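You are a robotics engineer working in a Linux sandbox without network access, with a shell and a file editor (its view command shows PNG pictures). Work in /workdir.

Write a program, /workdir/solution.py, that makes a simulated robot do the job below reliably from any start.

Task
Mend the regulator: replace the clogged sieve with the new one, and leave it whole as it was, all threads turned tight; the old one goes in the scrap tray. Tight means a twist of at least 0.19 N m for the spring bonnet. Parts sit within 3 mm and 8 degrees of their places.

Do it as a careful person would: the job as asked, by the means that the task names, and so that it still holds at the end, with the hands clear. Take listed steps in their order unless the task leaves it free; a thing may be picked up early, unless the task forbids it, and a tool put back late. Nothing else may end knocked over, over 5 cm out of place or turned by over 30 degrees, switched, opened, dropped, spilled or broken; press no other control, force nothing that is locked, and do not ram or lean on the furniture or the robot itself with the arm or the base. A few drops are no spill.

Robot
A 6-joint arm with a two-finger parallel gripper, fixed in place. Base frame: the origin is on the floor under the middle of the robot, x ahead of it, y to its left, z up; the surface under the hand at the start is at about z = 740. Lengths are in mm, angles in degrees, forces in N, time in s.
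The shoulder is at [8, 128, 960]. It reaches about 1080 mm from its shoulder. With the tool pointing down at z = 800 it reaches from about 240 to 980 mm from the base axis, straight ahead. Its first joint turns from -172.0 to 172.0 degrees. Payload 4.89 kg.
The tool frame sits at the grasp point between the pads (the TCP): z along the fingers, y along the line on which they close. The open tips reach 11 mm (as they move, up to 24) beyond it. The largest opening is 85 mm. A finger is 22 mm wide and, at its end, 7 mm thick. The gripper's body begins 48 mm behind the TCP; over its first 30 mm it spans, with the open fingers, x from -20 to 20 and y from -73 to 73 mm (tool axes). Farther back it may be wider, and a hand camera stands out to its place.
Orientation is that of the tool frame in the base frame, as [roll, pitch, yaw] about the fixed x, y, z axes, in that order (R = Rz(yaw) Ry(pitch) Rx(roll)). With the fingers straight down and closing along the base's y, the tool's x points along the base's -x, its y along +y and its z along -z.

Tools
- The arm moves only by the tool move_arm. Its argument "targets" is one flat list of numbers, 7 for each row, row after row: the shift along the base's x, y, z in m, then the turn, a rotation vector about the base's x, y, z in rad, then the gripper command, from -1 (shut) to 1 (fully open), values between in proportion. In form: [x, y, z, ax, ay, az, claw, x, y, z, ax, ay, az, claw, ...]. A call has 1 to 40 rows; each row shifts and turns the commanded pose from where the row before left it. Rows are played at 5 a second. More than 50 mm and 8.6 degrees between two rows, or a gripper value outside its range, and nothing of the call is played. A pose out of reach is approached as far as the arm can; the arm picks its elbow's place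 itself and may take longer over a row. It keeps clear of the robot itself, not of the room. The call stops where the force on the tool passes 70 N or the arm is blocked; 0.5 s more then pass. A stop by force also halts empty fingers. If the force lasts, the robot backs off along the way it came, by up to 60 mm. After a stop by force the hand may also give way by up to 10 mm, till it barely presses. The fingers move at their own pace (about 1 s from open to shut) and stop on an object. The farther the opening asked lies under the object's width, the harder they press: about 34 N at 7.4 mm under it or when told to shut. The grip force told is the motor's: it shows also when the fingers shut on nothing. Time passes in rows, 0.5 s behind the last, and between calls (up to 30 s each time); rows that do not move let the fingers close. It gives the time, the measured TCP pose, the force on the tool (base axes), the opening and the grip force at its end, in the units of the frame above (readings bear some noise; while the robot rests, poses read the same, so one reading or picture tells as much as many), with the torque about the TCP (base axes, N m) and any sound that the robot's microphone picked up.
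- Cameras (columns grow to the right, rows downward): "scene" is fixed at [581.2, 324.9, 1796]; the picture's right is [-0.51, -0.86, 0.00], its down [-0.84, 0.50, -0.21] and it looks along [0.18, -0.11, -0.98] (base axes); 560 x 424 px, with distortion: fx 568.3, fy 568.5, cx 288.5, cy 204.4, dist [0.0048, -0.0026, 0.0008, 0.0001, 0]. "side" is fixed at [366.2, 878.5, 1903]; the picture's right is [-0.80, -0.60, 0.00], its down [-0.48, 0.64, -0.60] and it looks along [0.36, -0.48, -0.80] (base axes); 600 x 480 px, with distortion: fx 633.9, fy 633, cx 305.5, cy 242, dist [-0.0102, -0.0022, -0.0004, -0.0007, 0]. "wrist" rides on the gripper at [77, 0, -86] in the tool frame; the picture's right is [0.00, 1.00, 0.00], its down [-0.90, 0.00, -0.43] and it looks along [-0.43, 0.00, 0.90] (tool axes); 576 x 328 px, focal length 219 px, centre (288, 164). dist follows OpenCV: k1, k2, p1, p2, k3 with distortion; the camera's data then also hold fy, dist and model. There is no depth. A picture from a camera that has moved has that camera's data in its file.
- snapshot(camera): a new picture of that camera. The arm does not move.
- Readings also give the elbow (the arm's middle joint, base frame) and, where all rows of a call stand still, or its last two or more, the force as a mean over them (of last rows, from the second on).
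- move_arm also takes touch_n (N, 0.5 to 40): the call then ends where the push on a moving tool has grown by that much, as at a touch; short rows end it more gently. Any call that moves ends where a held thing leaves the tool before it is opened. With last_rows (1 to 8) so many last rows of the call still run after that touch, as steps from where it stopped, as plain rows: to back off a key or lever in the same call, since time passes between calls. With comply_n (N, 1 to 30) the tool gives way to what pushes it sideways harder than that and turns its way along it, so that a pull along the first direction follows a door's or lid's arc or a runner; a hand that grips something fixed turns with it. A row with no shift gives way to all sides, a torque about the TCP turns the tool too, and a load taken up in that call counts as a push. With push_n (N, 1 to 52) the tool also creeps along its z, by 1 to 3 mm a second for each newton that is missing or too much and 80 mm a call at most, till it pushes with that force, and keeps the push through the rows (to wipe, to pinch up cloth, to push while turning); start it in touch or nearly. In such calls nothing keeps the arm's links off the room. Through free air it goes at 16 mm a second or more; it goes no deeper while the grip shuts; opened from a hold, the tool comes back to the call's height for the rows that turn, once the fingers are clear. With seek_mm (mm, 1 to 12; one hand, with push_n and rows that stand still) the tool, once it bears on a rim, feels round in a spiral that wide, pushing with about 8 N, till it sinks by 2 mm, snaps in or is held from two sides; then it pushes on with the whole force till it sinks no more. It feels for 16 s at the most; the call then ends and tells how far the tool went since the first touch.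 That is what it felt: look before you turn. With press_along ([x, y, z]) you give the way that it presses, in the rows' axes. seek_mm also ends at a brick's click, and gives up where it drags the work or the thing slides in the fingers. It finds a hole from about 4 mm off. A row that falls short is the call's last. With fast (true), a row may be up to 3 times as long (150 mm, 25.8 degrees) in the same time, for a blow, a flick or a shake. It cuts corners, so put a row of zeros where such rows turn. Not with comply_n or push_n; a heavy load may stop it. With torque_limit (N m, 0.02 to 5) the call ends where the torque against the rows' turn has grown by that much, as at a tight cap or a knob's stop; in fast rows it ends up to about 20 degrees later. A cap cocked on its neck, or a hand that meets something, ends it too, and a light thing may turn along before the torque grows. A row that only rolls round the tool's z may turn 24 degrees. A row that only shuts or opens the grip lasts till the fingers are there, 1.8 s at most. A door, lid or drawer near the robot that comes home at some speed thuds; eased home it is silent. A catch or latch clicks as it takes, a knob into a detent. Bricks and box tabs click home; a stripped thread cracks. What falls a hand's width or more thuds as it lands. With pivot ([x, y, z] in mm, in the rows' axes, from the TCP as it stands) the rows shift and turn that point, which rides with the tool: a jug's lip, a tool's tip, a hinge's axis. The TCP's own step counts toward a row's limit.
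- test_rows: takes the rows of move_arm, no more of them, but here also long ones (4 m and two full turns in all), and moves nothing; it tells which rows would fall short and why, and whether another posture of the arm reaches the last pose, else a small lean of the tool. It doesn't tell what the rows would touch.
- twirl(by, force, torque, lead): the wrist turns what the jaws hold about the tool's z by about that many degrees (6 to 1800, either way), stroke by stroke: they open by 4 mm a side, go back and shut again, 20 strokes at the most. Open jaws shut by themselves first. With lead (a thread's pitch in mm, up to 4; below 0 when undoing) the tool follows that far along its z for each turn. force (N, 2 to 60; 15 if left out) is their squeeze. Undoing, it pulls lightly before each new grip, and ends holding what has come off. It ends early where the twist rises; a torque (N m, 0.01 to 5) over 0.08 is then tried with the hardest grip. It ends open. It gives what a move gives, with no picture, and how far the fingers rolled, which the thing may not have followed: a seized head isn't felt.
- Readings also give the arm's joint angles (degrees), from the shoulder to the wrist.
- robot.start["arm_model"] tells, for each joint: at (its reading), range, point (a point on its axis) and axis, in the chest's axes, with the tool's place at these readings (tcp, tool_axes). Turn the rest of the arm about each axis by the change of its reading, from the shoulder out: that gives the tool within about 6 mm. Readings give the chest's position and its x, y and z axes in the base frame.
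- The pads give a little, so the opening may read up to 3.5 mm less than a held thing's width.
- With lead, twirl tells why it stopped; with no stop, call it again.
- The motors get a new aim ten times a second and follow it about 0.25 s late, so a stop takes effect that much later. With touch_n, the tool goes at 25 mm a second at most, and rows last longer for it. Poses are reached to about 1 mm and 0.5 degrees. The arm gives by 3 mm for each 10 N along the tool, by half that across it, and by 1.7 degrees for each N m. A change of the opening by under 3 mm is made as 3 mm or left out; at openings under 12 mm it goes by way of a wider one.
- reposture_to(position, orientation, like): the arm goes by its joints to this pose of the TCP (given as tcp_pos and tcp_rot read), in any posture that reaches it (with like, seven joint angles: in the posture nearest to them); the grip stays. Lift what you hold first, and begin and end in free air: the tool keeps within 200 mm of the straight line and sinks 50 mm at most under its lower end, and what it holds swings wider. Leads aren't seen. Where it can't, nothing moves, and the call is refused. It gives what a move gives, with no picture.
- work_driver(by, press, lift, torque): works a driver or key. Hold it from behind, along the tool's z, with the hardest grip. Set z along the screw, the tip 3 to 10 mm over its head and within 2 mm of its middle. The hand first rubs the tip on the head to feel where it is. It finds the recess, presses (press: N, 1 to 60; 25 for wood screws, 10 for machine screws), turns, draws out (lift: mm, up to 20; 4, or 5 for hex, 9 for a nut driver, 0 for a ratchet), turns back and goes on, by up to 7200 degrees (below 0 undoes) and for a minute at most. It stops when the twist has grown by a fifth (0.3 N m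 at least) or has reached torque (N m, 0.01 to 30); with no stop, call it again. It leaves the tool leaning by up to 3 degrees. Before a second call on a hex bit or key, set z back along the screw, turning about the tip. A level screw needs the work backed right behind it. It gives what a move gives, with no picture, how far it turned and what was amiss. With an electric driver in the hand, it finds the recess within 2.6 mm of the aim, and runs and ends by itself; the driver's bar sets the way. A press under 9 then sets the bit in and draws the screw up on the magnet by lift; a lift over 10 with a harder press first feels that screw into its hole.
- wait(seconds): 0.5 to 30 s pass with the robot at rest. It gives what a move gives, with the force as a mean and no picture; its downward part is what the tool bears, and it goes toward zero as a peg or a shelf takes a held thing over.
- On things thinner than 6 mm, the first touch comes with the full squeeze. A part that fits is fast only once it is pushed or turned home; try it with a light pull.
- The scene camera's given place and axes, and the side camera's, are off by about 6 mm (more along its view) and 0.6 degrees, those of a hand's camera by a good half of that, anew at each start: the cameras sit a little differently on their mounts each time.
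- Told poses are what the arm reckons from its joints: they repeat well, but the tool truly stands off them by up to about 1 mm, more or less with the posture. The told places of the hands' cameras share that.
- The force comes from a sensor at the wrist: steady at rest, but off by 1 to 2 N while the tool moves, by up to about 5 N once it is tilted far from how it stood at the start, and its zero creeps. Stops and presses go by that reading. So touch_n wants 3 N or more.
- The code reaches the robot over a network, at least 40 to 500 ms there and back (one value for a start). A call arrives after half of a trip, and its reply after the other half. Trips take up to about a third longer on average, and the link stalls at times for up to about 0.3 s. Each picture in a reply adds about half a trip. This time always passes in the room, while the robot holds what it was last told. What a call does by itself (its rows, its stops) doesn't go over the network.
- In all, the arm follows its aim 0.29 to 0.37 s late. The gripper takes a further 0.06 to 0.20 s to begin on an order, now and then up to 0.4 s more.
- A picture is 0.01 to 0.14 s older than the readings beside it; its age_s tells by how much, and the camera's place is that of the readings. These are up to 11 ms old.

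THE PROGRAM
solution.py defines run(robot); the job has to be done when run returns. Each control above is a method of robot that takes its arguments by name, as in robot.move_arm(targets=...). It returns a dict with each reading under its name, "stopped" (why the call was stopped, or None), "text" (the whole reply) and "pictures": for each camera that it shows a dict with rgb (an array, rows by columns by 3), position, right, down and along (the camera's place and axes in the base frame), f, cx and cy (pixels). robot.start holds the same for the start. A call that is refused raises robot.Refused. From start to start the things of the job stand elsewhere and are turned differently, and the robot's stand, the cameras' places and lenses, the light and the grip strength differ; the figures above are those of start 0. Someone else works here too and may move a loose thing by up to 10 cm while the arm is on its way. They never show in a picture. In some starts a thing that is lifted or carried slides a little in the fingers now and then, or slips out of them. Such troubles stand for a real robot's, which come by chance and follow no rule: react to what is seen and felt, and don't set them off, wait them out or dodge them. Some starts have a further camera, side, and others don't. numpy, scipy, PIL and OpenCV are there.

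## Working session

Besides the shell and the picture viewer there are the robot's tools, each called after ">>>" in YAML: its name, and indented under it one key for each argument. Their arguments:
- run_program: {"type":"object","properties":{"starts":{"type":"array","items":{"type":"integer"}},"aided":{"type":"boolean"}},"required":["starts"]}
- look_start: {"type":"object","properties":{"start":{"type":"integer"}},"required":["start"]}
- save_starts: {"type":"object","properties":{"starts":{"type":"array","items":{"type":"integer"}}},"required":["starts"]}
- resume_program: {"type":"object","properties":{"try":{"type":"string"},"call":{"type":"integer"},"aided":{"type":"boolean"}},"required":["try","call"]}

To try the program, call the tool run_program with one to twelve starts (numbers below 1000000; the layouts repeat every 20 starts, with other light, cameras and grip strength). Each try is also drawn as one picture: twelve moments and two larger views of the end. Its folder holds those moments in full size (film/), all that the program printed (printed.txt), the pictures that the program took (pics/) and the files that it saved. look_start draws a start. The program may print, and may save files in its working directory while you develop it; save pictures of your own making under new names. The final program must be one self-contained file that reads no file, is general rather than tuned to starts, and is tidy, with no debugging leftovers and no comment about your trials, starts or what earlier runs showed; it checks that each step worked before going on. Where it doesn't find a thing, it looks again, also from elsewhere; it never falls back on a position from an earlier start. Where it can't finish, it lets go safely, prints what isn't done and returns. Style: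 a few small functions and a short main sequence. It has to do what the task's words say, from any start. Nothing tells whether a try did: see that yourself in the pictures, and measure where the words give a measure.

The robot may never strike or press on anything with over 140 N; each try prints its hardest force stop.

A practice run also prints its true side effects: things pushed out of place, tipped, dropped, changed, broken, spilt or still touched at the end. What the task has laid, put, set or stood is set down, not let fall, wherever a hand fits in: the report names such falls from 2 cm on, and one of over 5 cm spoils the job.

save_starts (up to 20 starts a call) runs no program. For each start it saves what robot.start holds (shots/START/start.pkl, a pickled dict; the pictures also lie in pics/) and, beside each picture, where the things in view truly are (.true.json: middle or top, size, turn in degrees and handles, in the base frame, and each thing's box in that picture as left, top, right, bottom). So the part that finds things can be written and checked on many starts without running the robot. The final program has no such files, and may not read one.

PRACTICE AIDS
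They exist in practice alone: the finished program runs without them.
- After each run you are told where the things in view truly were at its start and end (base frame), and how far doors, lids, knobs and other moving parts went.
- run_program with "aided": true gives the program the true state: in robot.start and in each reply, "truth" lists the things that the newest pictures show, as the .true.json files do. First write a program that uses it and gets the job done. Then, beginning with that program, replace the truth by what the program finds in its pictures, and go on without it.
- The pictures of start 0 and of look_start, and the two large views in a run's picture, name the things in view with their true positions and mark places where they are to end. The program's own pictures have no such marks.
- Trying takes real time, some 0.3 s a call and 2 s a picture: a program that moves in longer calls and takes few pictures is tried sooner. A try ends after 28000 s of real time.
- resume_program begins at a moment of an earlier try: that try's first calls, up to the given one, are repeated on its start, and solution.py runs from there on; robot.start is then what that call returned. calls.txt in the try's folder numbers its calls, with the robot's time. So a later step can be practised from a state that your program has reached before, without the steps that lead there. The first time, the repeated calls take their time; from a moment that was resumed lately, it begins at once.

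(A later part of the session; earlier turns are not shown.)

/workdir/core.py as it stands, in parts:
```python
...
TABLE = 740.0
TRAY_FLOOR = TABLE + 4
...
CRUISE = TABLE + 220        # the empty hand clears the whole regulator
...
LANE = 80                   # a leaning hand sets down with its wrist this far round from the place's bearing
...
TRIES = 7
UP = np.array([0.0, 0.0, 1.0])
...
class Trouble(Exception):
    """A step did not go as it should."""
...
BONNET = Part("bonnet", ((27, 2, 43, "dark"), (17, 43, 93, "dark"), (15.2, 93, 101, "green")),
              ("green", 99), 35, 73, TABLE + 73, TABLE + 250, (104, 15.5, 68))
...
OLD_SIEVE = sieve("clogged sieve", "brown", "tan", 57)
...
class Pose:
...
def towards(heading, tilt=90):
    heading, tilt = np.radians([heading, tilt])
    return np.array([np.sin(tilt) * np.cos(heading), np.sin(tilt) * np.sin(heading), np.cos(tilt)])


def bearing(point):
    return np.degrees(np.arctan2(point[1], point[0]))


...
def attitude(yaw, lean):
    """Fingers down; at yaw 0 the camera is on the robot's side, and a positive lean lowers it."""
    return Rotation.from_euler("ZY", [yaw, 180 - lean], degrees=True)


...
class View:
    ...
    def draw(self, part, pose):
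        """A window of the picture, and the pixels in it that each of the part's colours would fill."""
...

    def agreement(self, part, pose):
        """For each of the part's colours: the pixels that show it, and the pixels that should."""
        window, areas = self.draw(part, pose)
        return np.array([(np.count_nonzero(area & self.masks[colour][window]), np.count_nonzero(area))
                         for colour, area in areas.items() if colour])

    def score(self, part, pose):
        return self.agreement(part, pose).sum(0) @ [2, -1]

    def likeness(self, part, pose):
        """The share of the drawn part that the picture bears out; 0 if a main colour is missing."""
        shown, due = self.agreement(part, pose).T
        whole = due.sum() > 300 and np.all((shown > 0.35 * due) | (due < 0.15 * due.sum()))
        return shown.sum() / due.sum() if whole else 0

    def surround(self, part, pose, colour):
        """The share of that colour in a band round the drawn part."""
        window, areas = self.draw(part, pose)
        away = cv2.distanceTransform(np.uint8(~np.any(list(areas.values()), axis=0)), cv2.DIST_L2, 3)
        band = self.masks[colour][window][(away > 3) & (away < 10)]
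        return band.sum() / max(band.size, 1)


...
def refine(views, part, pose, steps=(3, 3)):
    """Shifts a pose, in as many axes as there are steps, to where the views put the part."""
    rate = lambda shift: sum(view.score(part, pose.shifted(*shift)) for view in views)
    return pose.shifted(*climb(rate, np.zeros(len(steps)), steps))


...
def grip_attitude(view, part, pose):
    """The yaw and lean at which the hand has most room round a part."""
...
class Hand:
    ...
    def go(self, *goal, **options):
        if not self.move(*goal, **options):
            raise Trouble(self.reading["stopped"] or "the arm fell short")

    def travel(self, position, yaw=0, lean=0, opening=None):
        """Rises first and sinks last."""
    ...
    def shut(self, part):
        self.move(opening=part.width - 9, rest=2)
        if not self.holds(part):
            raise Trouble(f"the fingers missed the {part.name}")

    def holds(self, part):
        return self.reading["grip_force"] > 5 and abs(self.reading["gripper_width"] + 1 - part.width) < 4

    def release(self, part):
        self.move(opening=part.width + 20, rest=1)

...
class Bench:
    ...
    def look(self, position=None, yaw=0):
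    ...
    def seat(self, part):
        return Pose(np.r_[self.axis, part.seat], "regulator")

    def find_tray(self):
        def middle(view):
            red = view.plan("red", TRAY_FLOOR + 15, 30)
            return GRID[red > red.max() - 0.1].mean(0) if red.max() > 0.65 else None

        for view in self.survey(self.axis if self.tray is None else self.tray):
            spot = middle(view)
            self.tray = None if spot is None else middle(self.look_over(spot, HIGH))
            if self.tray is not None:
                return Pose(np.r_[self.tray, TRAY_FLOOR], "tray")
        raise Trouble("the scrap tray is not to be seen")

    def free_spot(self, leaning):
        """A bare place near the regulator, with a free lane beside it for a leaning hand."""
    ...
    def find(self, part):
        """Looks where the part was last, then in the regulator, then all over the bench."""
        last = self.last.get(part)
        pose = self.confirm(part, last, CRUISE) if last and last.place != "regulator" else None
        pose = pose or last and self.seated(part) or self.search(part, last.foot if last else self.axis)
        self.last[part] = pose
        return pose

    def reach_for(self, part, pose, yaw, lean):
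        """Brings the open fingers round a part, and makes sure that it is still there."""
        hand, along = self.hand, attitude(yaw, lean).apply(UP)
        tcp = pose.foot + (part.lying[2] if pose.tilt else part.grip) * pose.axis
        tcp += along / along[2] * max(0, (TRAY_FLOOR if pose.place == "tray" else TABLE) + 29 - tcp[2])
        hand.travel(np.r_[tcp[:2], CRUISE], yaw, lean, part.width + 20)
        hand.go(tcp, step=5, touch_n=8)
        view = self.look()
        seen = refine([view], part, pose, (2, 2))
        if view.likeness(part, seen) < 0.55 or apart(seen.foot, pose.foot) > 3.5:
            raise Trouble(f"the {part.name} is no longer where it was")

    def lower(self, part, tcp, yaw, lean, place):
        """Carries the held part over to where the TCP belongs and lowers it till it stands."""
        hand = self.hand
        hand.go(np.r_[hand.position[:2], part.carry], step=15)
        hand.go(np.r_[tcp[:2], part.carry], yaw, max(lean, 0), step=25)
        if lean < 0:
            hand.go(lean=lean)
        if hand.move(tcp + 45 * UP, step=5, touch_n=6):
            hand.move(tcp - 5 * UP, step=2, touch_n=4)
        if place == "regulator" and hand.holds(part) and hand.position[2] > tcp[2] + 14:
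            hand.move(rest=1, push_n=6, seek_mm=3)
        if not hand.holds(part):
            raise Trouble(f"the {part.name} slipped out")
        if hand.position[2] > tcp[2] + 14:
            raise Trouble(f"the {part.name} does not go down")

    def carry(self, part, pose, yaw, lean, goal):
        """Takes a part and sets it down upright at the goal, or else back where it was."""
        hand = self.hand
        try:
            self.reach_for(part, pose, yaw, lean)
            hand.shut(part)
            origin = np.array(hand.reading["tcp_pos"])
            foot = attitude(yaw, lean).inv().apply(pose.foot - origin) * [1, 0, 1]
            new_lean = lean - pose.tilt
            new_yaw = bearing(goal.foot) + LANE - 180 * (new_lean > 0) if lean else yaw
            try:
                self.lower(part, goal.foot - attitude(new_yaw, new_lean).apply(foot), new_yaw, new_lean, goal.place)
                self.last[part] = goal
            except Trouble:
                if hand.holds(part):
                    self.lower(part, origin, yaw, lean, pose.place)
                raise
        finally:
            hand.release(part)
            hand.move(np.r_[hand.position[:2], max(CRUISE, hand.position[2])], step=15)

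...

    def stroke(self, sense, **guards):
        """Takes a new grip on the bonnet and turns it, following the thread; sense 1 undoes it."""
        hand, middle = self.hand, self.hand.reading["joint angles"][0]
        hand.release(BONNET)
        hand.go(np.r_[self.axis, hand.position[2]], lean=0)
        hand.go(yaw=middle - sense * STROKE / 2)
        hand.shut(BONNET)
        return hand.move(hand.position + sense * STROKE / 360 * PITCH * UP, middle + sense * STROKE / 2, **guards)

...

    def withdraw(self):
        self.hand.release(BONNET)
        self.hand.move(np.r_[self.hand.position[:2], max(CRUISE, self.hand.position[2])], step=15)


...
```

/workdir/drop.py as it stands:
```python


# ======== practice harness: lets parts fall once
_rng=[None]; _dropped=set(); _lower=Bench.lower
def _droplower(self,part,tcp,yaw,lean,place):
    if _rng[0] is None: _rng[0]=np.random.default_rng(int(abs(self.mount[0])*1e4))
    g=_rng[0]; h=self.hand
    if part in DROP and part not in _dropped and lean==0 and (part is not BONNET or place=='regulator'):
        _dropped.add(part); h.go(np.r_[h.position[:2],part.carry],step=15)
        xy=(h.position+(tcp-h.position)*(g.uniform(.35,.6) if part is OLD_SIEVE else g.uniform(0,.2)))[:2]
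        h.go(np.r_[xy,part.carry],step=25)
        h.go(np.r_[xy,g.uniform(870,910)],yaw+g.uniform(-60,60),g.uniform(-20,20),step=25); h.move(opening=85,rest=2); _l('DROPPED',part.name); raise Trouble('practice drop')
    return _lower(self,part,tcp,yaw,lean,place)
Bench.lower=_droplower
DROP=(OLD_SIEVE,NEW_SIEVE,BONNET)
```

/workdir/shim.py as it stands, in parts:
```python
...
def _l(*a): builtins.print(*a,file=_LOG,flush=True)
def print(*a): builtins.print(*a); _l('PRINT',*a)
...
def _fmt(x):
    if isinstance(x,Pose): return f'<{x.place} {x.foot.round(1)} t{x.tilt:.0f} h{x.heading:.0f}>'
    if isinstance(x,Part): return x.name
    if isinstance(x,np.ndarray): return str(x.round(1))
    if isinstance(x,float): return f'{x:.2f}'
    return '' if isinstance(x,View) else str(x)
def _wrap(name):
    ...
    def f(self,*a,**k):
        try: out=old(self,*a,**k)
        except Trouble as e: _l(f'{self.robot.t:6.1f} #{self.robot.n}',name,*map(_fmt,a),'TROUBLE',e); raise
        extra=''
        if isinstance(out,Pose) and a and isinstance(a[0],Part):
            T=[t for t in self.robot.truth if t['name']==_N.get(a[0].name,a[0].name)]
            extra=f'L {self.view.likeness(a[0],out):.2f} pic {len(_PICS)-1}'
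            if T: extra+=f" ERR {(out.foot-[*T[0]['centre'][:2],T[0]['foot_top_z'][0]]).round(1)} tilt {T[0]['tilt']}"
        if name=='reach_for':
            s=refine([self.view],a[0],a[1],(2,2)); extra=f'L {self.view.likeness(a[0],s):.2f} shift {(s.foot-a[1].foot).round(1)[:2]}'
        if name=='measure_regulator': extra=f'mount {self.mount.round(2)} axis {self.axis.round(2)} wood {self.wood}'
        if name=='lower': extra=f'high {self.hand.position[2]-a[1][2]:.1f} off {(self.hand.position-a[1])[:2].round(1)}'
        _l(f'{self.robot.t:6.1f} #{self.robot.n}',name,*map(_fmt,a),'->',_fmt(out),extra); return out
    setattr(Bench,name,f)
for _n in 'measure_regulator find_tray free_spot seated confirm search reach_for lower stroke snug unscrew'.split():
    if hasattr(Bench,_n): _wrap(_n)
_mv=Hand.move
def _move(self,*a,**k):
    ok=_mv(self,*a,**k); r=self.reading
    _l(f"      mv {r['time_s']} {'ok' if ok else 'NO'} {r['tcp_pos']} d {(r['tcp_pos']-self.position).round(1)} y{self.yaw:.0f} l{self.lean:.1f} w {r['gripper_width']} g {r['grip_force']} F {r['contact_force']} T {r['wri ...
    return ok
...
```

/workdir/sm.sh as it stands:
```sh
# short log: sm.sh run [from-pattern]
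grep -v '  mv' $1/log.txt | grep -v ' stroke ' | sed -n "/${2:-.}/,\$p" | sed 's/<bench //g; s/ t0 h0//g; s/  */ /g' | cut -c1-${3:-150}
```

View /workdir/v/a.png

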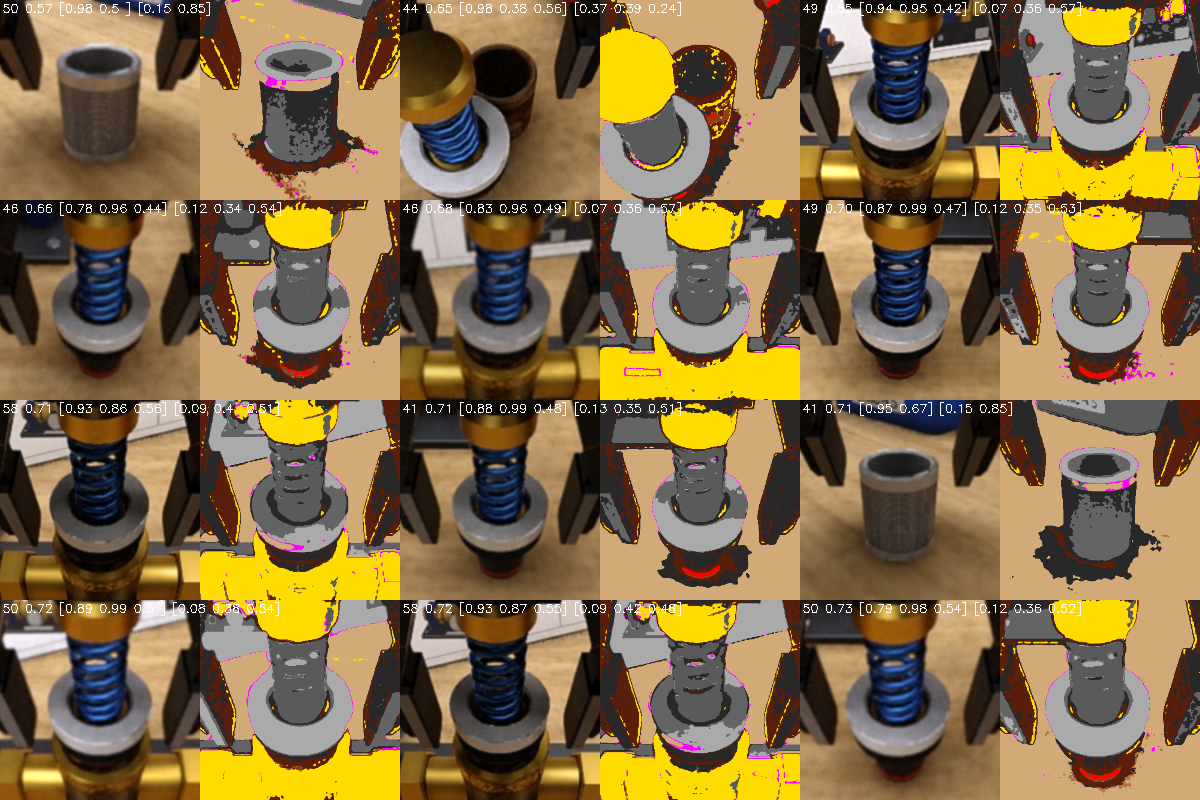

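```bash
cd /workdir && python3 - <<'EOF'
s=open('core.py').read()
def rep(a,b):
    global s
    assert a in s,a
    s=s.replace(a,b)
def between(a,b,new):
    global s
    i=s.index(a); j=s.index(b,i); s=s[:i]+new+s[j:]
between('    def agreement(','    def surround(','''    def agreement(self, part, pose):
        """For each of the part's colours: the pixels that show it, and the pixels that should."""
        window, areas = self.draw(part, pose)
        return {colour: (np.count_nonzero(area & self.masks[colour][window]), np.count_nonzero(area))
                for colour, area in areas.items() if colour}

    def score(self, part, pose):
        return sum(2 * shown - due for shown, due in self.agreement(part, pose).values())

    def likeness(self, part, pose):
        """The share of the drawn part that the picture bears out; 0 if a main colour is missing."""
        shown, due = np.transpose(list(self.agreement(part, pose).values()))
        whole = due.sum() > 300 and np.all((shown > 0.35 * due) | (due < 0.15 * due.sum()))
        return shown.sum() / due.sum() if whole else 0

''')
between('    def reach_for(','    def lower(','''    def astray(self, part, pose):
        """How far the part between the open fingers is off its pose: along them, and towards one of them."""
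        view = self.look()
        seen = refine([view], part, pose, (2, 2))
        shown, due = view.agreement(part, seen)[part.mark[0]]
        if shown <= 0.3 * due:
            return np.full(2, np.inf)
        return np.abs([(seen.foot - pose.foot) @ towards(self.hand.yaw + turn) for turn in (0, 90)])

    def reach_for(self, part, pose, yaw, lean):
        """Brings the open fingers round a part, and makes sure that it is still there."""
        hand, along = self.hand, attitude(yaw, lean).apply(UP)
        tcp = pose.foot + (part.lying[2] if pose.tilt else part.grip) * pose.axis
        tcp += along / along[2] * max(0, (TRAY_FLOOR if pose.place == "tray" else TABLE) + 29 - tcp[2])
        hand.travel(np.r_[tcp[:2], CRUISE], yaw, lean, part.width + (30 if pose.tilt else 20))
        hand.go(tcp, step=5, touch_n=8)
        if self.astray(part, pose).max() > (20 if lean or part is OLD_SIEVE else 3.5):
            raise Trouble(f"the {part.name} is no longer where it was")

''')
between('    def carry(','    def stroke(','''    def let_go(self, part, pose):
        """Opens the fingers; a part that clings to one of them is gripped and let go anew."""
        self.hand.release(part)
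        for _ in range(2):
            if self.astray(part, pose)[1] < 5:
                return
            self.hand.shut(part)
            self.hand.release(part)

    def carry(self, part, pose, yaw, lean, goal):
        """Takes a part and sets it down at the goal, or else back where it was."""
        hand, length = self.hand, part.lying[2] if pose.tilt else part.grip
        new_lean = lean + goal.tilt - pose.tilt
        new_yaw = bearing(goal.foot) + LANE - 180 * (new_lean > 0) if lean and not goal.tilt else yaw
        turn = attitude(new_yaw, new_lean) * attitude(yaw, lean).inv()
        try:
            self.reach_for(part, pose, yaw, lean)
            hand.shut(part)
            origin, closing = hand.position, towards(yaw + 90)
            offset = origin - pose.foot - length * pose.axis
            tcp = goal.foot + length * goal.axis + turn.apply(offset - (offset @ closing) * closing)
            try:
                self.lower(part, tcp, new_yaw, new_lean, goal.place)
            except Trouble:
                if hand.holds(part):
                    self.lower(part, origin, yaw, lean, pose.place)
                raise
            self.last[part] = goal
            self.let_go(part, goal)
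        finally:
            self.withdraw(part)

    def goal(self, part, pose, place, leaning):
        """Where a part goes next. What needs a leaning hand is first stood on the bench, unless it is scrap."""
        if place == "tray":
            floor = self.find_tray()
            if not pose.tilt:
                return Pose(floor, "tray")
            return Pose(floor + part.lying[1] * UP - part.lying[2] * pose.axis, "tray", pose.tilt, pose.heading)
        return self.free_spot(leaning) if leaning or place == "bench" else self.seat(part)

    def bring(self, part, place):
        """Moves a part to the bench, the tray or the regulator, until it is seen there."""
        for _ in range(TRIES):
            pose = self.find(part)
            high = pose.foot[2] - part.seat > (14 if part is BONNET else 3)
            if pose.place == place and not (place == "regulator" and high):
                return
            yaw, lean = grip_attitude(self.view, part, pose)
            goal = self.goal(part, pose, place, bool(lean))
            try:
                self.carry(part, pose, yaw, lean, goal)
            except Trouble as trouble:
                print(f"Trying again: {trouble}")
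        raise Trouble(f"the {part.name} would not go to the {place}")

''')
rep('''                return Pose(np.r_[self.tray, TRAY_FLOOR], "tray")''','''                return np.r_[self.tray, TRAY_FLOOR]''')
rep('''abs(self.reading["gripper_width"] + 1 - part.width) < 4''','''-5 < self.reading["gripper_width"] - part.width < 12''')
rep('''    def withdraw(self):
        self.hand.release(BONNET)
''','''    def withdraw(self, part=BONNET):
        if self.hand.opening < part.width:
            self.hand.release(part)
''')
open('core.py','w').write(s)
s=open('shim.py').read()
rep("""        if name=='reach_for':
            s=refine([self.view],a[0],a[1],(2,2)); extra=f'L {self.view.likeness(a[0],s):.2f} shift {(s.foot-a[1].foot).round(1)[:2]}'
""","""        if name=='astray':
            q=self.view.agreement(a[0],a[1])[a[0].mark[0]]; extra=f'share {q[0]/max(q[1],1):.2f} pic {len(_PICS)-1}'
""")
rep("reach_for lower","astray reach_for lower")
rep("""        _l(f'{self.robot.t:6.1f} #{self.robot.n}',name,*map(_fmt,a),'->',_fmt(out),extra); return out""","""        if name!='reach_for': _l(f'{self.robot.t:6.1f} #{self.robot.n}',name,*map(_fmt,a),'->',_fmt(out),extra)
        return out""")
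rep("""    ok=_mv(self,*a,**k); r=self.reading
""","""    goal=a[0] if a and a[0] is not None else self.position
    ok=_mv(self,*a,**k); r=self.reading
""")
rep("(r['tcp_pos']-self.position)","(self.position-goal)")
open('shim.py','w').write(s)
EOF
cat core.py shim.py drop.py > solution.py; python3 -c "import solution"; rm -f log.txt
```

```text
(no output)
```

>>> run_program:
  starts: [45,52,58,43,44,46]
  aided: true

```text
start 45: the program ran to its end; ended at 529 s after 237 calls; force stops 0; side effects: none; picture: runs/023_start45/film.png
truly, at the start (base frame, mm): new sieve middle [712.0, 624.0, 762.0], turned 141.0 degrees; spring bonnet middle [730.0, 390.0, 865.0], turned -90.0 degrees; scrap top [700.0, 110.0, 744.0], turned -90.0 degrees
truly, at the end (base frame, mm): new sieve middle [712.0, 624.0, 762.0], turned 141.0 degrees; valve cartridge middle [579.0, 280.0, 770.0], turned -90.0 degrees; slip ring middle [579.0, 280.0, 789.0], turned -90.0 degrees; spring plate middle [579.0, 280.0, 828.0], turned -90.0 degrees; spring bonnet middle [592.0, 391.0, 792.0], turned -93.0 degrees; clogged sieve middle [701.0, 118.0, 762.0], turned -24.0 degrees; scrap top [700.0, 110.0, 744.0], turned -90.0 degrees; scrap tray middle [700.0, 110.0, 755.0], turned -90.0 degrees; regulator leaflet middle [971.0, 370.0, 873.0], turned -73.0 degrees
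Trying again: practice drop
Stopped: the clogged sieve is not to be seen. Not done: scrap the clogged sieve, put in the new sieve, put back the valve, put on the bonnet, screw the bonnet tight, see that the clogged sieve is in the tray.

start 52: the program ran to its end; ended at 734 s after 330 calls; force stops 0; side effects: none; picture: runs/023_start52/film.png
truly, at the start (base frame, mm): new sieve middle [527.0, 650.0, 762.0], turned 115.0 degrees; spring bonnet middle [680.0, 590.0, 865.0], turned -90.0 degrees; scrap top [650.0, 310.0, 744.0], turned -90.0 degrees
truly, at the end (base frame, mm): 
Trying again: stopped in row 7: the held thing left the tool; the commanded pose is now the measured one
Trying again: practice drop
Trying again: stopped in row 8: the held thing left the tool; the commanded pose is now the measured one
Trying again: practice drop
Trying again: stopped in row 25: the force on the tool changed by as much as was asked; the commanded pose now lies on the row's line, as far along as the tool got
Trying again: the arm fell short
Trying again: the new sieve is no longer where it was
Trying again: the fingers missed the new sieve
Trying again: the arm fell short
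Trying again: the fingers missed the new sieve
Stopped: the new sieve would not go to the regulator. Not done: put in the new sieve, put back the valve, put on the bonnet, screw the bonnet tight, see that the clogged sieve is in the tray.

start 58: the program ran to its end; ended at 527 s after 215 calls; force stops 0; side effects: none; picture: runs/023_start58/film.png
truly, at the start (base frame, mm): new sieve middle [751.0, 296.0, 762.0], turned 139.0 degrees; spring bonnet middle [680.0, 190.0, 865.0], turned -90.0 degrees; scrap top [650.0, -90.0, 744.0], turned -90.0 degrees; scrap tray middle [650.0, -90.0, 755.0], turned -90.0 degrees
truly, at the end (base frame, mm): new sieve middle [751.0, 296.0, 762.0], turned 139.0 degrees; valve cartridge middle [534.0, 305.0, 770.0], turned -90.0 degrees; slip ring middle [534.0, 305.0, 789.0], turned -90.0 degrees; valve spring middle [534.0, 305.0, 808.0], turned -90.0 degrees; spring plate middle [534.0, 305.0, 828.0], turned -90.0 degrees; spring bonnet middle [539.0, 188.0, 792.0], turned -93.0 degrees; clogged sieve middle [746.0, 39.0, 758.0], turned -111.0 degrees; scrap top [650.0, -90.0, 744.0], turned -90.0 degrees; scrap tray middle [650.0, -90.0, 755.0], turned -90.0 degrees; regulator leaflet middle [963.0, 163.0, 873.0], turned -70.0 degrees; yellow parts bin middle [970.0, -290.0, 770.0], turned -90.0 degrees
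Trying again: practice drop
Trying again: the clogged sieve is no longer where it was
Trying again: the clogged sieve is no longer where it was
Trying again: the clogged sieve is no longer where it was
Trying again: the clogged sieve is no longer where it was
Trying again: the clogged sieve is no longer where it was
Trying again: the clogged sieve is no longer where it was
Stopped: the clogged sieve would not go to the tray. Not done: scrap the clogged sieve, put in the new sieve, put back the valve, put on the bonnet, screw the bonnet tight, see that the clogged sieve is in the tray.

start 43: the program ran to its end; ended at 439 s after 217 calls; force stops 0; side effects: none; picture: runs/023_start43/film.png
truly, at the start (base frame, mm): new sieve middle [539.0, 440.0, 762.0], turned -80.0 degrees; spring bonnet middle [680.0, 290.0, 865.0], turned -90.0 degrees; scrap top [650.0, 10.0, 744.0], turned -90.0 degrees; scrap tray middle [650.0, 10.0, 755.0], turned -90.0 degrees
truly, at the end (base frame, mm): new sieve middle [539.0, 440.0, 762.0], turned -80.0 degrees; valve cartridge middle [533.0, 173.0, 770.0], turned -90.0 degrees; slip ring middle [533.0, 172.0, 789.0], turned -90.0 degrees; valve spring middle [533.0, 173.0, 808.0], turned -90.0 degrees; spring plate middle [533.0, 173.0, 828.0], turned -90.0 degrees; spring bonnet middle [539.0, 288.0, 792.0], turned -98.0 degrees; clogged sieve middle [604.0, 100.0, 758.0], turned 93.0 degrees; scrap top [648.0, 10.0, 744.0], turned -89.0 degrees; scrap tray middle [648.0, 10.0, 755.0], turned -89.0 degrees; regulator leaflet middle [919.0, 371.0, 873.0], turned -102.0 degrees
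Trying again: practice drop
Trying again: the clogged sieve is no longer where it was
Trying again: stopped in row 40: the force on the tool changed by as much as was asked; the commanded pose now lies on the row's line, as far along as the tool got
Trying again: the clogged sieve is no longer where it was
Trying again: the clogged sieve is no longer where it was
Trying again: the clogged sieve is no longer where it was
Trying again: stopped in row 38: the force on the tool changed by as much as was asked; the commanded pose now lies on the row's line, as far along as the tool got
Stopped: the clogged sieve would not go to the tray. Not done: scrap the clogged sieve, put in the new sieve, put back the valve, put on the bonnet, screw the bonnet tight, see that the clogged sieve is in the tray.

start 44: the program ran to its end; ended at 810 s after 373 calls; force stops 0; side effects: none; picture: runs/023_start44/film.png
truly, at the start (base frame, mm): new sieve middle [688.0, 526.0, 762.0], turned -65.0 degrees; spring bonnet middle [730.0, 390.0, 865.0], turned -90.0 degrees; scrap top [700.0, 110.0, 744.0], turned -90.0 degrees
truly, at the end (base frame, mm): new sieve middle [730.0, 390.0, 814.0], turned -114.0 degrees; spring bonnet middle [730.0, 390.0, 865.0], turned 10.0 degrees; clogged sieve middle [702.0, 112.0, 762.0], turned -53.0 degrees; scrap top [700.0, 110.0, 744.0], turned -90.0 degrees; scrap tray middle [700.0, 110.0, 755.0], turned -90.0 degrees; regulator leaflet middle [947.0, 415.0, 873.0], turned -103.0 degrees; yellow parts bin middle [1020.0, -90.0, 770.0], turned -90.0 degrees
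Trying again: practice drop
Trying again: the clogged sieve is no longer where it was
Trying again: the new sieve is no longer where it was
Trying again: practice drop
Trying again: practice drop
The regulator is mended.

start 46: the program ran to its end; ended at 881 s after 379 calls; force stops 0; side effects: none; picture: runs/023_start46/film.png
truly, at the start (base frame, mm): new sieve middle [483.0, 246.0, 762.0], turned -130.0 degrees; spring bonnet middle [680.0, 290.0, 865.0], turned -90.0 degrees; scrap top [650.0, 10.0, 744.0], turned -90.0 degrees; scrap tray middle [650.0, 10.0, 755.0], turned -90.0 degrees
truly, at the end (base frame, mm): 
Trying again: practice drop
Trying again: practice drop
Trying again: the new sieve does not go down
Trying again: the new sieve does not go down
Trying again: the new sieve does not go down
Trying again: practice drop
Trying again: the arm fell short
Trying again: the arm fell short
Trying again: the arm fell short
Trying again: the arm fell short
Trying again: the arm fell short
Trying again: the arm fell short
Stopped: the bonnet would not go to the regulator. Not done: put on the bonnet, screw the bonnet tight, see that the clogged sieve is in the tray.
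```

```bash
cd /workdir; f(){ ./sm.sh runs/023_start$1 "$2" 150 | grep -v 'seated\|find_tray\|PRINT\| search \| 1100.00 -> \[' | head -$3; }; echo == 45; f 45 DROPPED 9; echo == 58; f 58 DROPPED 5; echo == 43; f 43 DROPPED 10; echo == 52; f 52 "DROPPED new" 18; echo == 46; f 46 "DROPPED new" 8; f 46 "DROPPED bon" 6
```

```text
== 45
DROPPED clogged sieve
 316.8 #143 confirm clogged sieve [666.7 190.8 757.5] t90 h65> 960.00 -> [666.8 189.4 757.5] t90 h66> L 0.88 pic 37 ERR [-10.2 -22.6 22.5] tilt 90
 339.4 #152 astray clogged sieve [666.8 189.4 757.5] t90 h66> -> [1.9 1.8] share 0.61 pic 40
 359.8 #157 lower clogged sieve [697.2 109.5 772.5] 66.25 30 tray -> None high -0.1 off [ 0.5 -0.1]
 361.7 #159 astray clogged sieve <tray [690.8 94.9 761.5] t90 h66> -> [5. 0.4] share 0.57 pic 41
 369.4 #162 confirm clogged sieve <tray [690.8 94.9 761.5] t90 h66> 960.00 -> None 
 392.2 #174 confirm clogged sieve <tray [711.2 141.8 761.5] t90 h245> 1100.00 -> None 
 400.5 #178 confirm clogged sieve <tray [698.3 99.5 761.5] t90 h70> 1100.00 -> None 
 412.4 #184 confirm clogged sieve <tray [714.6 138.8 761.5] t90 h250> 1100.00 -> None 
== 58
DROPPED clogged sieve
 317.4 #144 confirm clogged sieve [723.6 47.7 757.5] t90 h339> 960.00 -> [724.5 49. 757.5] t90 h338> L 0.76 pic 37 ERR [-21.5 10. 17.5] tilt 90
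 343.0 #153 astray clogged sieve [724.5 49. 757.5] t90 h338> -> [23. 1.3] share 0.88 pic 40
 343.0 #153 reach_for clogged sieve [724.5 49. 757.5] t90 h338> 153.87 30 TROUBLE the clogged sieve is no longer where it was
 352.9 #156 confirm clogged sieve [724.5 49. 757.5] t90 h338> 960.00 -> [724.1 47.7 757.5] t90 h339> L 0.77 pic 41 ERR [-21.9 8.7 17.5] tilt 90
== 43
DROPPED clogged sieve
 266.6 #141 confirm clogged sieve [625.5 85.7 757.5] t90 h140> 1100.00 -> None 
 276.5 #148 confirm clogged sieve [601.8 116.3 757.5] t90 h290> 960.00 -> [601. 115.1 757.5] t90 h290> L 0.67 pic 39 ERR [ 2. 20.1 24.5] tilt 90
 296.0 #157 astray clogged sieve [601. 115.1 757.5] t90 h290> -> [28.2 3.4] share 0.68 pic 42
 296.0 #157 reach_for clogged sieve [601. 115.1 757.5] t90 h290> -70.00 30 TROUBLE the clogged sieve is no longer where it was
 302.9 #160 confirm clogged sieve [601. 115.1 757.5] t90 h290> 960.00 -> [580.3 95.1 757.5] t90 h358> L 0.71 pic 43 ERR [-19.7 -1.9 24.5] tilt 90
 324.7 #168 reach_for clogged sieve [580.3 95.1 757.5] t90 h358> -172.69 30 TROUBLE stopped in row 40: the force on the tool changed by as much as was
 333.8 #171 confirm clogged sieve [580.3 95.1 757.5] t90 h358> 960.00 -> [603.2 116.8 757.5] t90 h290> L 0.70 pic 46 ERR [ 3.2 19.8 24.5] tilt 90
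 353.4 #180 astray clogged sieve [603.2 116.8 757.5] t90 h290> -> [27.8 5.4] share 0.70 pic 49
 353.4 #180 reach_for clogged sieve [603.2 116.8 757.5] t90 h290> -70.00 30 TROUBLE the clogged sieve is no longer where it was
== 52
DROPPED new sieve
 436.2 #210 confirm new sieve [526.2 650.8 740. ]> 960.00 -> None 
 456.9 #223 confirm new sieve [588.2 530.1 757.5] t90 h107> 960.00 -> None 
 468.7 #231 confirm new sieve [590.2 531.4 757.5] t90 h115> 960.00 -> [589.2 531.1 757.5] t90 h108> L 1.00 pic 62 ERR [ 6.2 -20.9 24.5] tilt 90
 473.6 #234 free_spot True -> [506. 308. 740.]> 
 485.9 #237 reach_for new sieve [589.2 531.1 757.5] t90 h108> 107.50 30 TROUBLE stopped in row 25: the force on the tool changed by as much as was ask
 492.4 #240 confirm new sieve [589.2 531.1 757.5] t90 h108> 960.00 -> None 
 512.1 #253 confirm new sieve [587.7 530.8 757.5] t90 h114> 960.00 -> None 
 524.0 #261 confirm new sieve [587.6 530.5 757.5] t90 h112> 960.00 -> None 
 537.2 #269 confirm new sieve [588.5 531. 757.5] t90 h120> 960.00 -> None 
 559.6 #281 confirm new sieve [ 650.5 -482.9 757.5] t90 h10> 960.00 -> [ 697.1 -478.8 757.5] t90 h182> L 0.90 pic 80
 570.6 #284 free_spot True -> [506. 296. 740.]> 
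 579.6 #285 reach_for new sieve [ 697.1 -478.8 757.5] t90 h182> -177.81 30 TROUBLE the arm fell short
 588.4 #289 confirm new sieve [ 697.1 -478.8 757.5] t90 h182> 960.00 -> [ 651.4 -478.9 757.5] t90 h-1> L 0.88 pic 82
 599.6 #292 free_spot True -> [506. 308. 740.]> 
 619.2 #296 astray new sieve [ 651.4 -478.9 757.5] t90 h-1> -> [21.3 4. ] share 0.29 pic 84
 619.2 #296 reach_for new sieve [ 651.4 -478.9 757.5] t90 h-1> -0.94 30 TROUBLE the new sieve is no longer where it was
 625.2 #299 confirm new sieve [ 651.4 -478.9 757.5] t90 h-1> 960.00 -> [ 651.9 -477.3 757.5] t90 h-5> L 0.90 pic 85
== 46
DROPPED new sieve
 349.9 #179 confirm new sieve [482.5 247. 740. ]> 960.00 -> None 
 369.7 #192 confirm new sieve [355. 228.7 757.5] t90 h10> 960.00 -> [354.6 226.9 757.5] t90 h12> L 1.00 pic 52 ERR [-23.4 -5.1 22.5] tilt 90
 374.3 #195 free_spot True -> [490. 232. 740.]> 
 391.5 #199 astray new sieve [354.6 226.9 757.5] t90 h12> -> [1.3 0.9] share 0.71 pic 54
 409.0 #204 lower new sieve [486.9 243.4 769.4] 105.34 -60.00 bench TROUBLE the new sieve does not go down
 427.8 #208 lower new sieve [383.5 232. 769.3] 182.61 30 bench -> None high 0.3 off [ 0.8 -0.5]
 438.6 #212 confirm new sieve [354.6 226.9 757.5] t90 h12> 960.00 -> [353.1 230. 757.5] t90 h2> L 1.00 pic 55 ERR [-24.9 -1. 22.5] tilt 90
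DROPPED bonnet
 743.8 #321 confirm bonnet [549. 336.5 740. ]> 960.00 -> None 
 761.4 #333 confirm bonnet [464.2 571.8 779.5] t104 h4> 960.00 -> [464.1 569.4 779.5] t104 h6> L 0.98 pic 82 ERR [-51.9 -5.6 62.5] tilt 104
 767.0 #336 free_spot True -> [534. 256. 740.]> 
 773.4 #337 reach_for bonnet [464.1 569.4 779.5] t104 h6> 186.25 30 TROUBLE the arm fell short
 782.4 #341 confirm bonnet [464.1 569.4 779.5] t104 h6> 960.00 -> [462.4 574.4 779.5] t104 h1> L 0.98 pic 84 ERR [-53.6 -0.6 62.5] tilt 104
```

```bash
cd /workdir && python3 pm.py v/b.png "clogged sieve" 1.3 runs/023_start45:37,42,46 runs/023_start43:39,43,46 && python3 pm.py v/c.png "new sieve" 0.8 runs/023_start52:62,64,80 && python3 -c "
import cv2,numpy as np; cv2.imwrite('v/a.png',np.vstack([cv2.imread('v/b.png'),cv2.imread('v/c.png')]))"; grep -B3 'does not go down' runs/023_start46/log.txt | grep 'NO\|lower' | cut -c1-150 | head; grep -A9 'astray new sieve.*t90' runs/023_start46/log.txt | tail -8 | cut -c1-140
```

```text
      mv 409.0 NO [487.9, 243.4, 817.0] d [1.  0.  2.6] y105 l-59.6 w 35.3 g 19.0 F [-0.1, -1.3, 5.2] T -0.02 j7 -52.0 {'touch_n': 6} stopped in row 2
 409.0 #204 lower new sieve [486.9 243.4 769.4] 105.34 -60.00 bench TROUBLE the new sieve does not go down
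 427.8 #208 lower new sieve [383.5 232.  769.3] 182.61 30 bench -> None high 0.3 off [ 0.8 -0.5]
      mv 479.8 NO [487.1, 244.7, 805.9] d [ 0.3  1.  41.4] y105 l-59.7 w 35.3 g 17.4 F [0.8, -0.7, 3.6] T -0.03 j7 -51.8 {'touch_n': 4} stopped in row
 479.8 #225 lower new sieve [486.8 243.7 769.5] 105.34 -60.00 bench TROUBLE the new sieve does not go down
 498.8 #229 lower new sieve [382.5 231.2 769.6] 182.50 30 bench -> None high -2.7 off [0.4 0. ]
      mv 550.9 NO [487.0, 243.7, 803.8] d [ 0.1  0.5 38.8] y106 l-59.7 w 35.3 g 17.1 F [0.8, -0.5, 2.5] T -0.05 j7 -52.3 {'touch_n': 4} stopped in row
 550.9 #246 lower new sieve [486.9 243.2 770. ] 105.34 -60.00 bench TROUBLE the new sieve does not go down
 569.9 #250 lower new sieve [382.6 232.6 769.1] 183.17 30 bench -> None high 0.1 off [ 0.3 -0.7]
      mv 609.3 ok [382.8, 231.2, 930.3] d [-0.1  0.   0.3] y182 l30.0 w 35.3 g 17.1 F [0.5, 0.7, -1.3] T 0.06 j7 -170.7  
      mv 612.5 ok [486.7, 243.4, 930.2] d [-0.2 -0.1  0.2] y105 l0.0 w 35.3 g 17.4 F [-0.7, 0.9, -0.1] T 0.03 j7 -91.1  
      mv 615.1 ok [486.6, 243.9, 930.0] d [-0.1  0.5 -0.2] y105 l-60.0 w 35.3 g 17.5 F [1.1, -1.0, 1.6] T -0.06 j7 -51.6  
      mv 620.9 ok [486.9, 243.5, 814.4] d [ 0.   0.  -0.3] y105 l-60.0 w 35.3 g 16.9 F [1.3, -0.5, 2.8] T -0.1 j7 -51.8 {'touch_n': 6} 
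      mv 627.1 NO [486.8, 243.4, 767.8] d [-0.1 -0.1  3.1] y105 l-60.0 w 35.3 g 17.9 F [1.7, -1.1, 3.1] T -0.1 j7 -51.8 {'touch_n': 4} stopp
 627.1 #267 lower new sieve [486.9 243.5 769.7] 105.34 -60.00 bench -> None high -1.9 off [-0.1 -0.1]
      mv 628.3 ok [486.8, 243.4, 767.7] d [ 0.   0.  -0.1] y105 l-60.0 w 55.7 g 0.1 F [1.0, -1.1, 2.2] T -0.05 j7 -51.8  
 628.3 #269 astray new sieve <bench [490. 232. 740.] t0 h0> -> [2.1 0.2] share 0.61 pic 64
```

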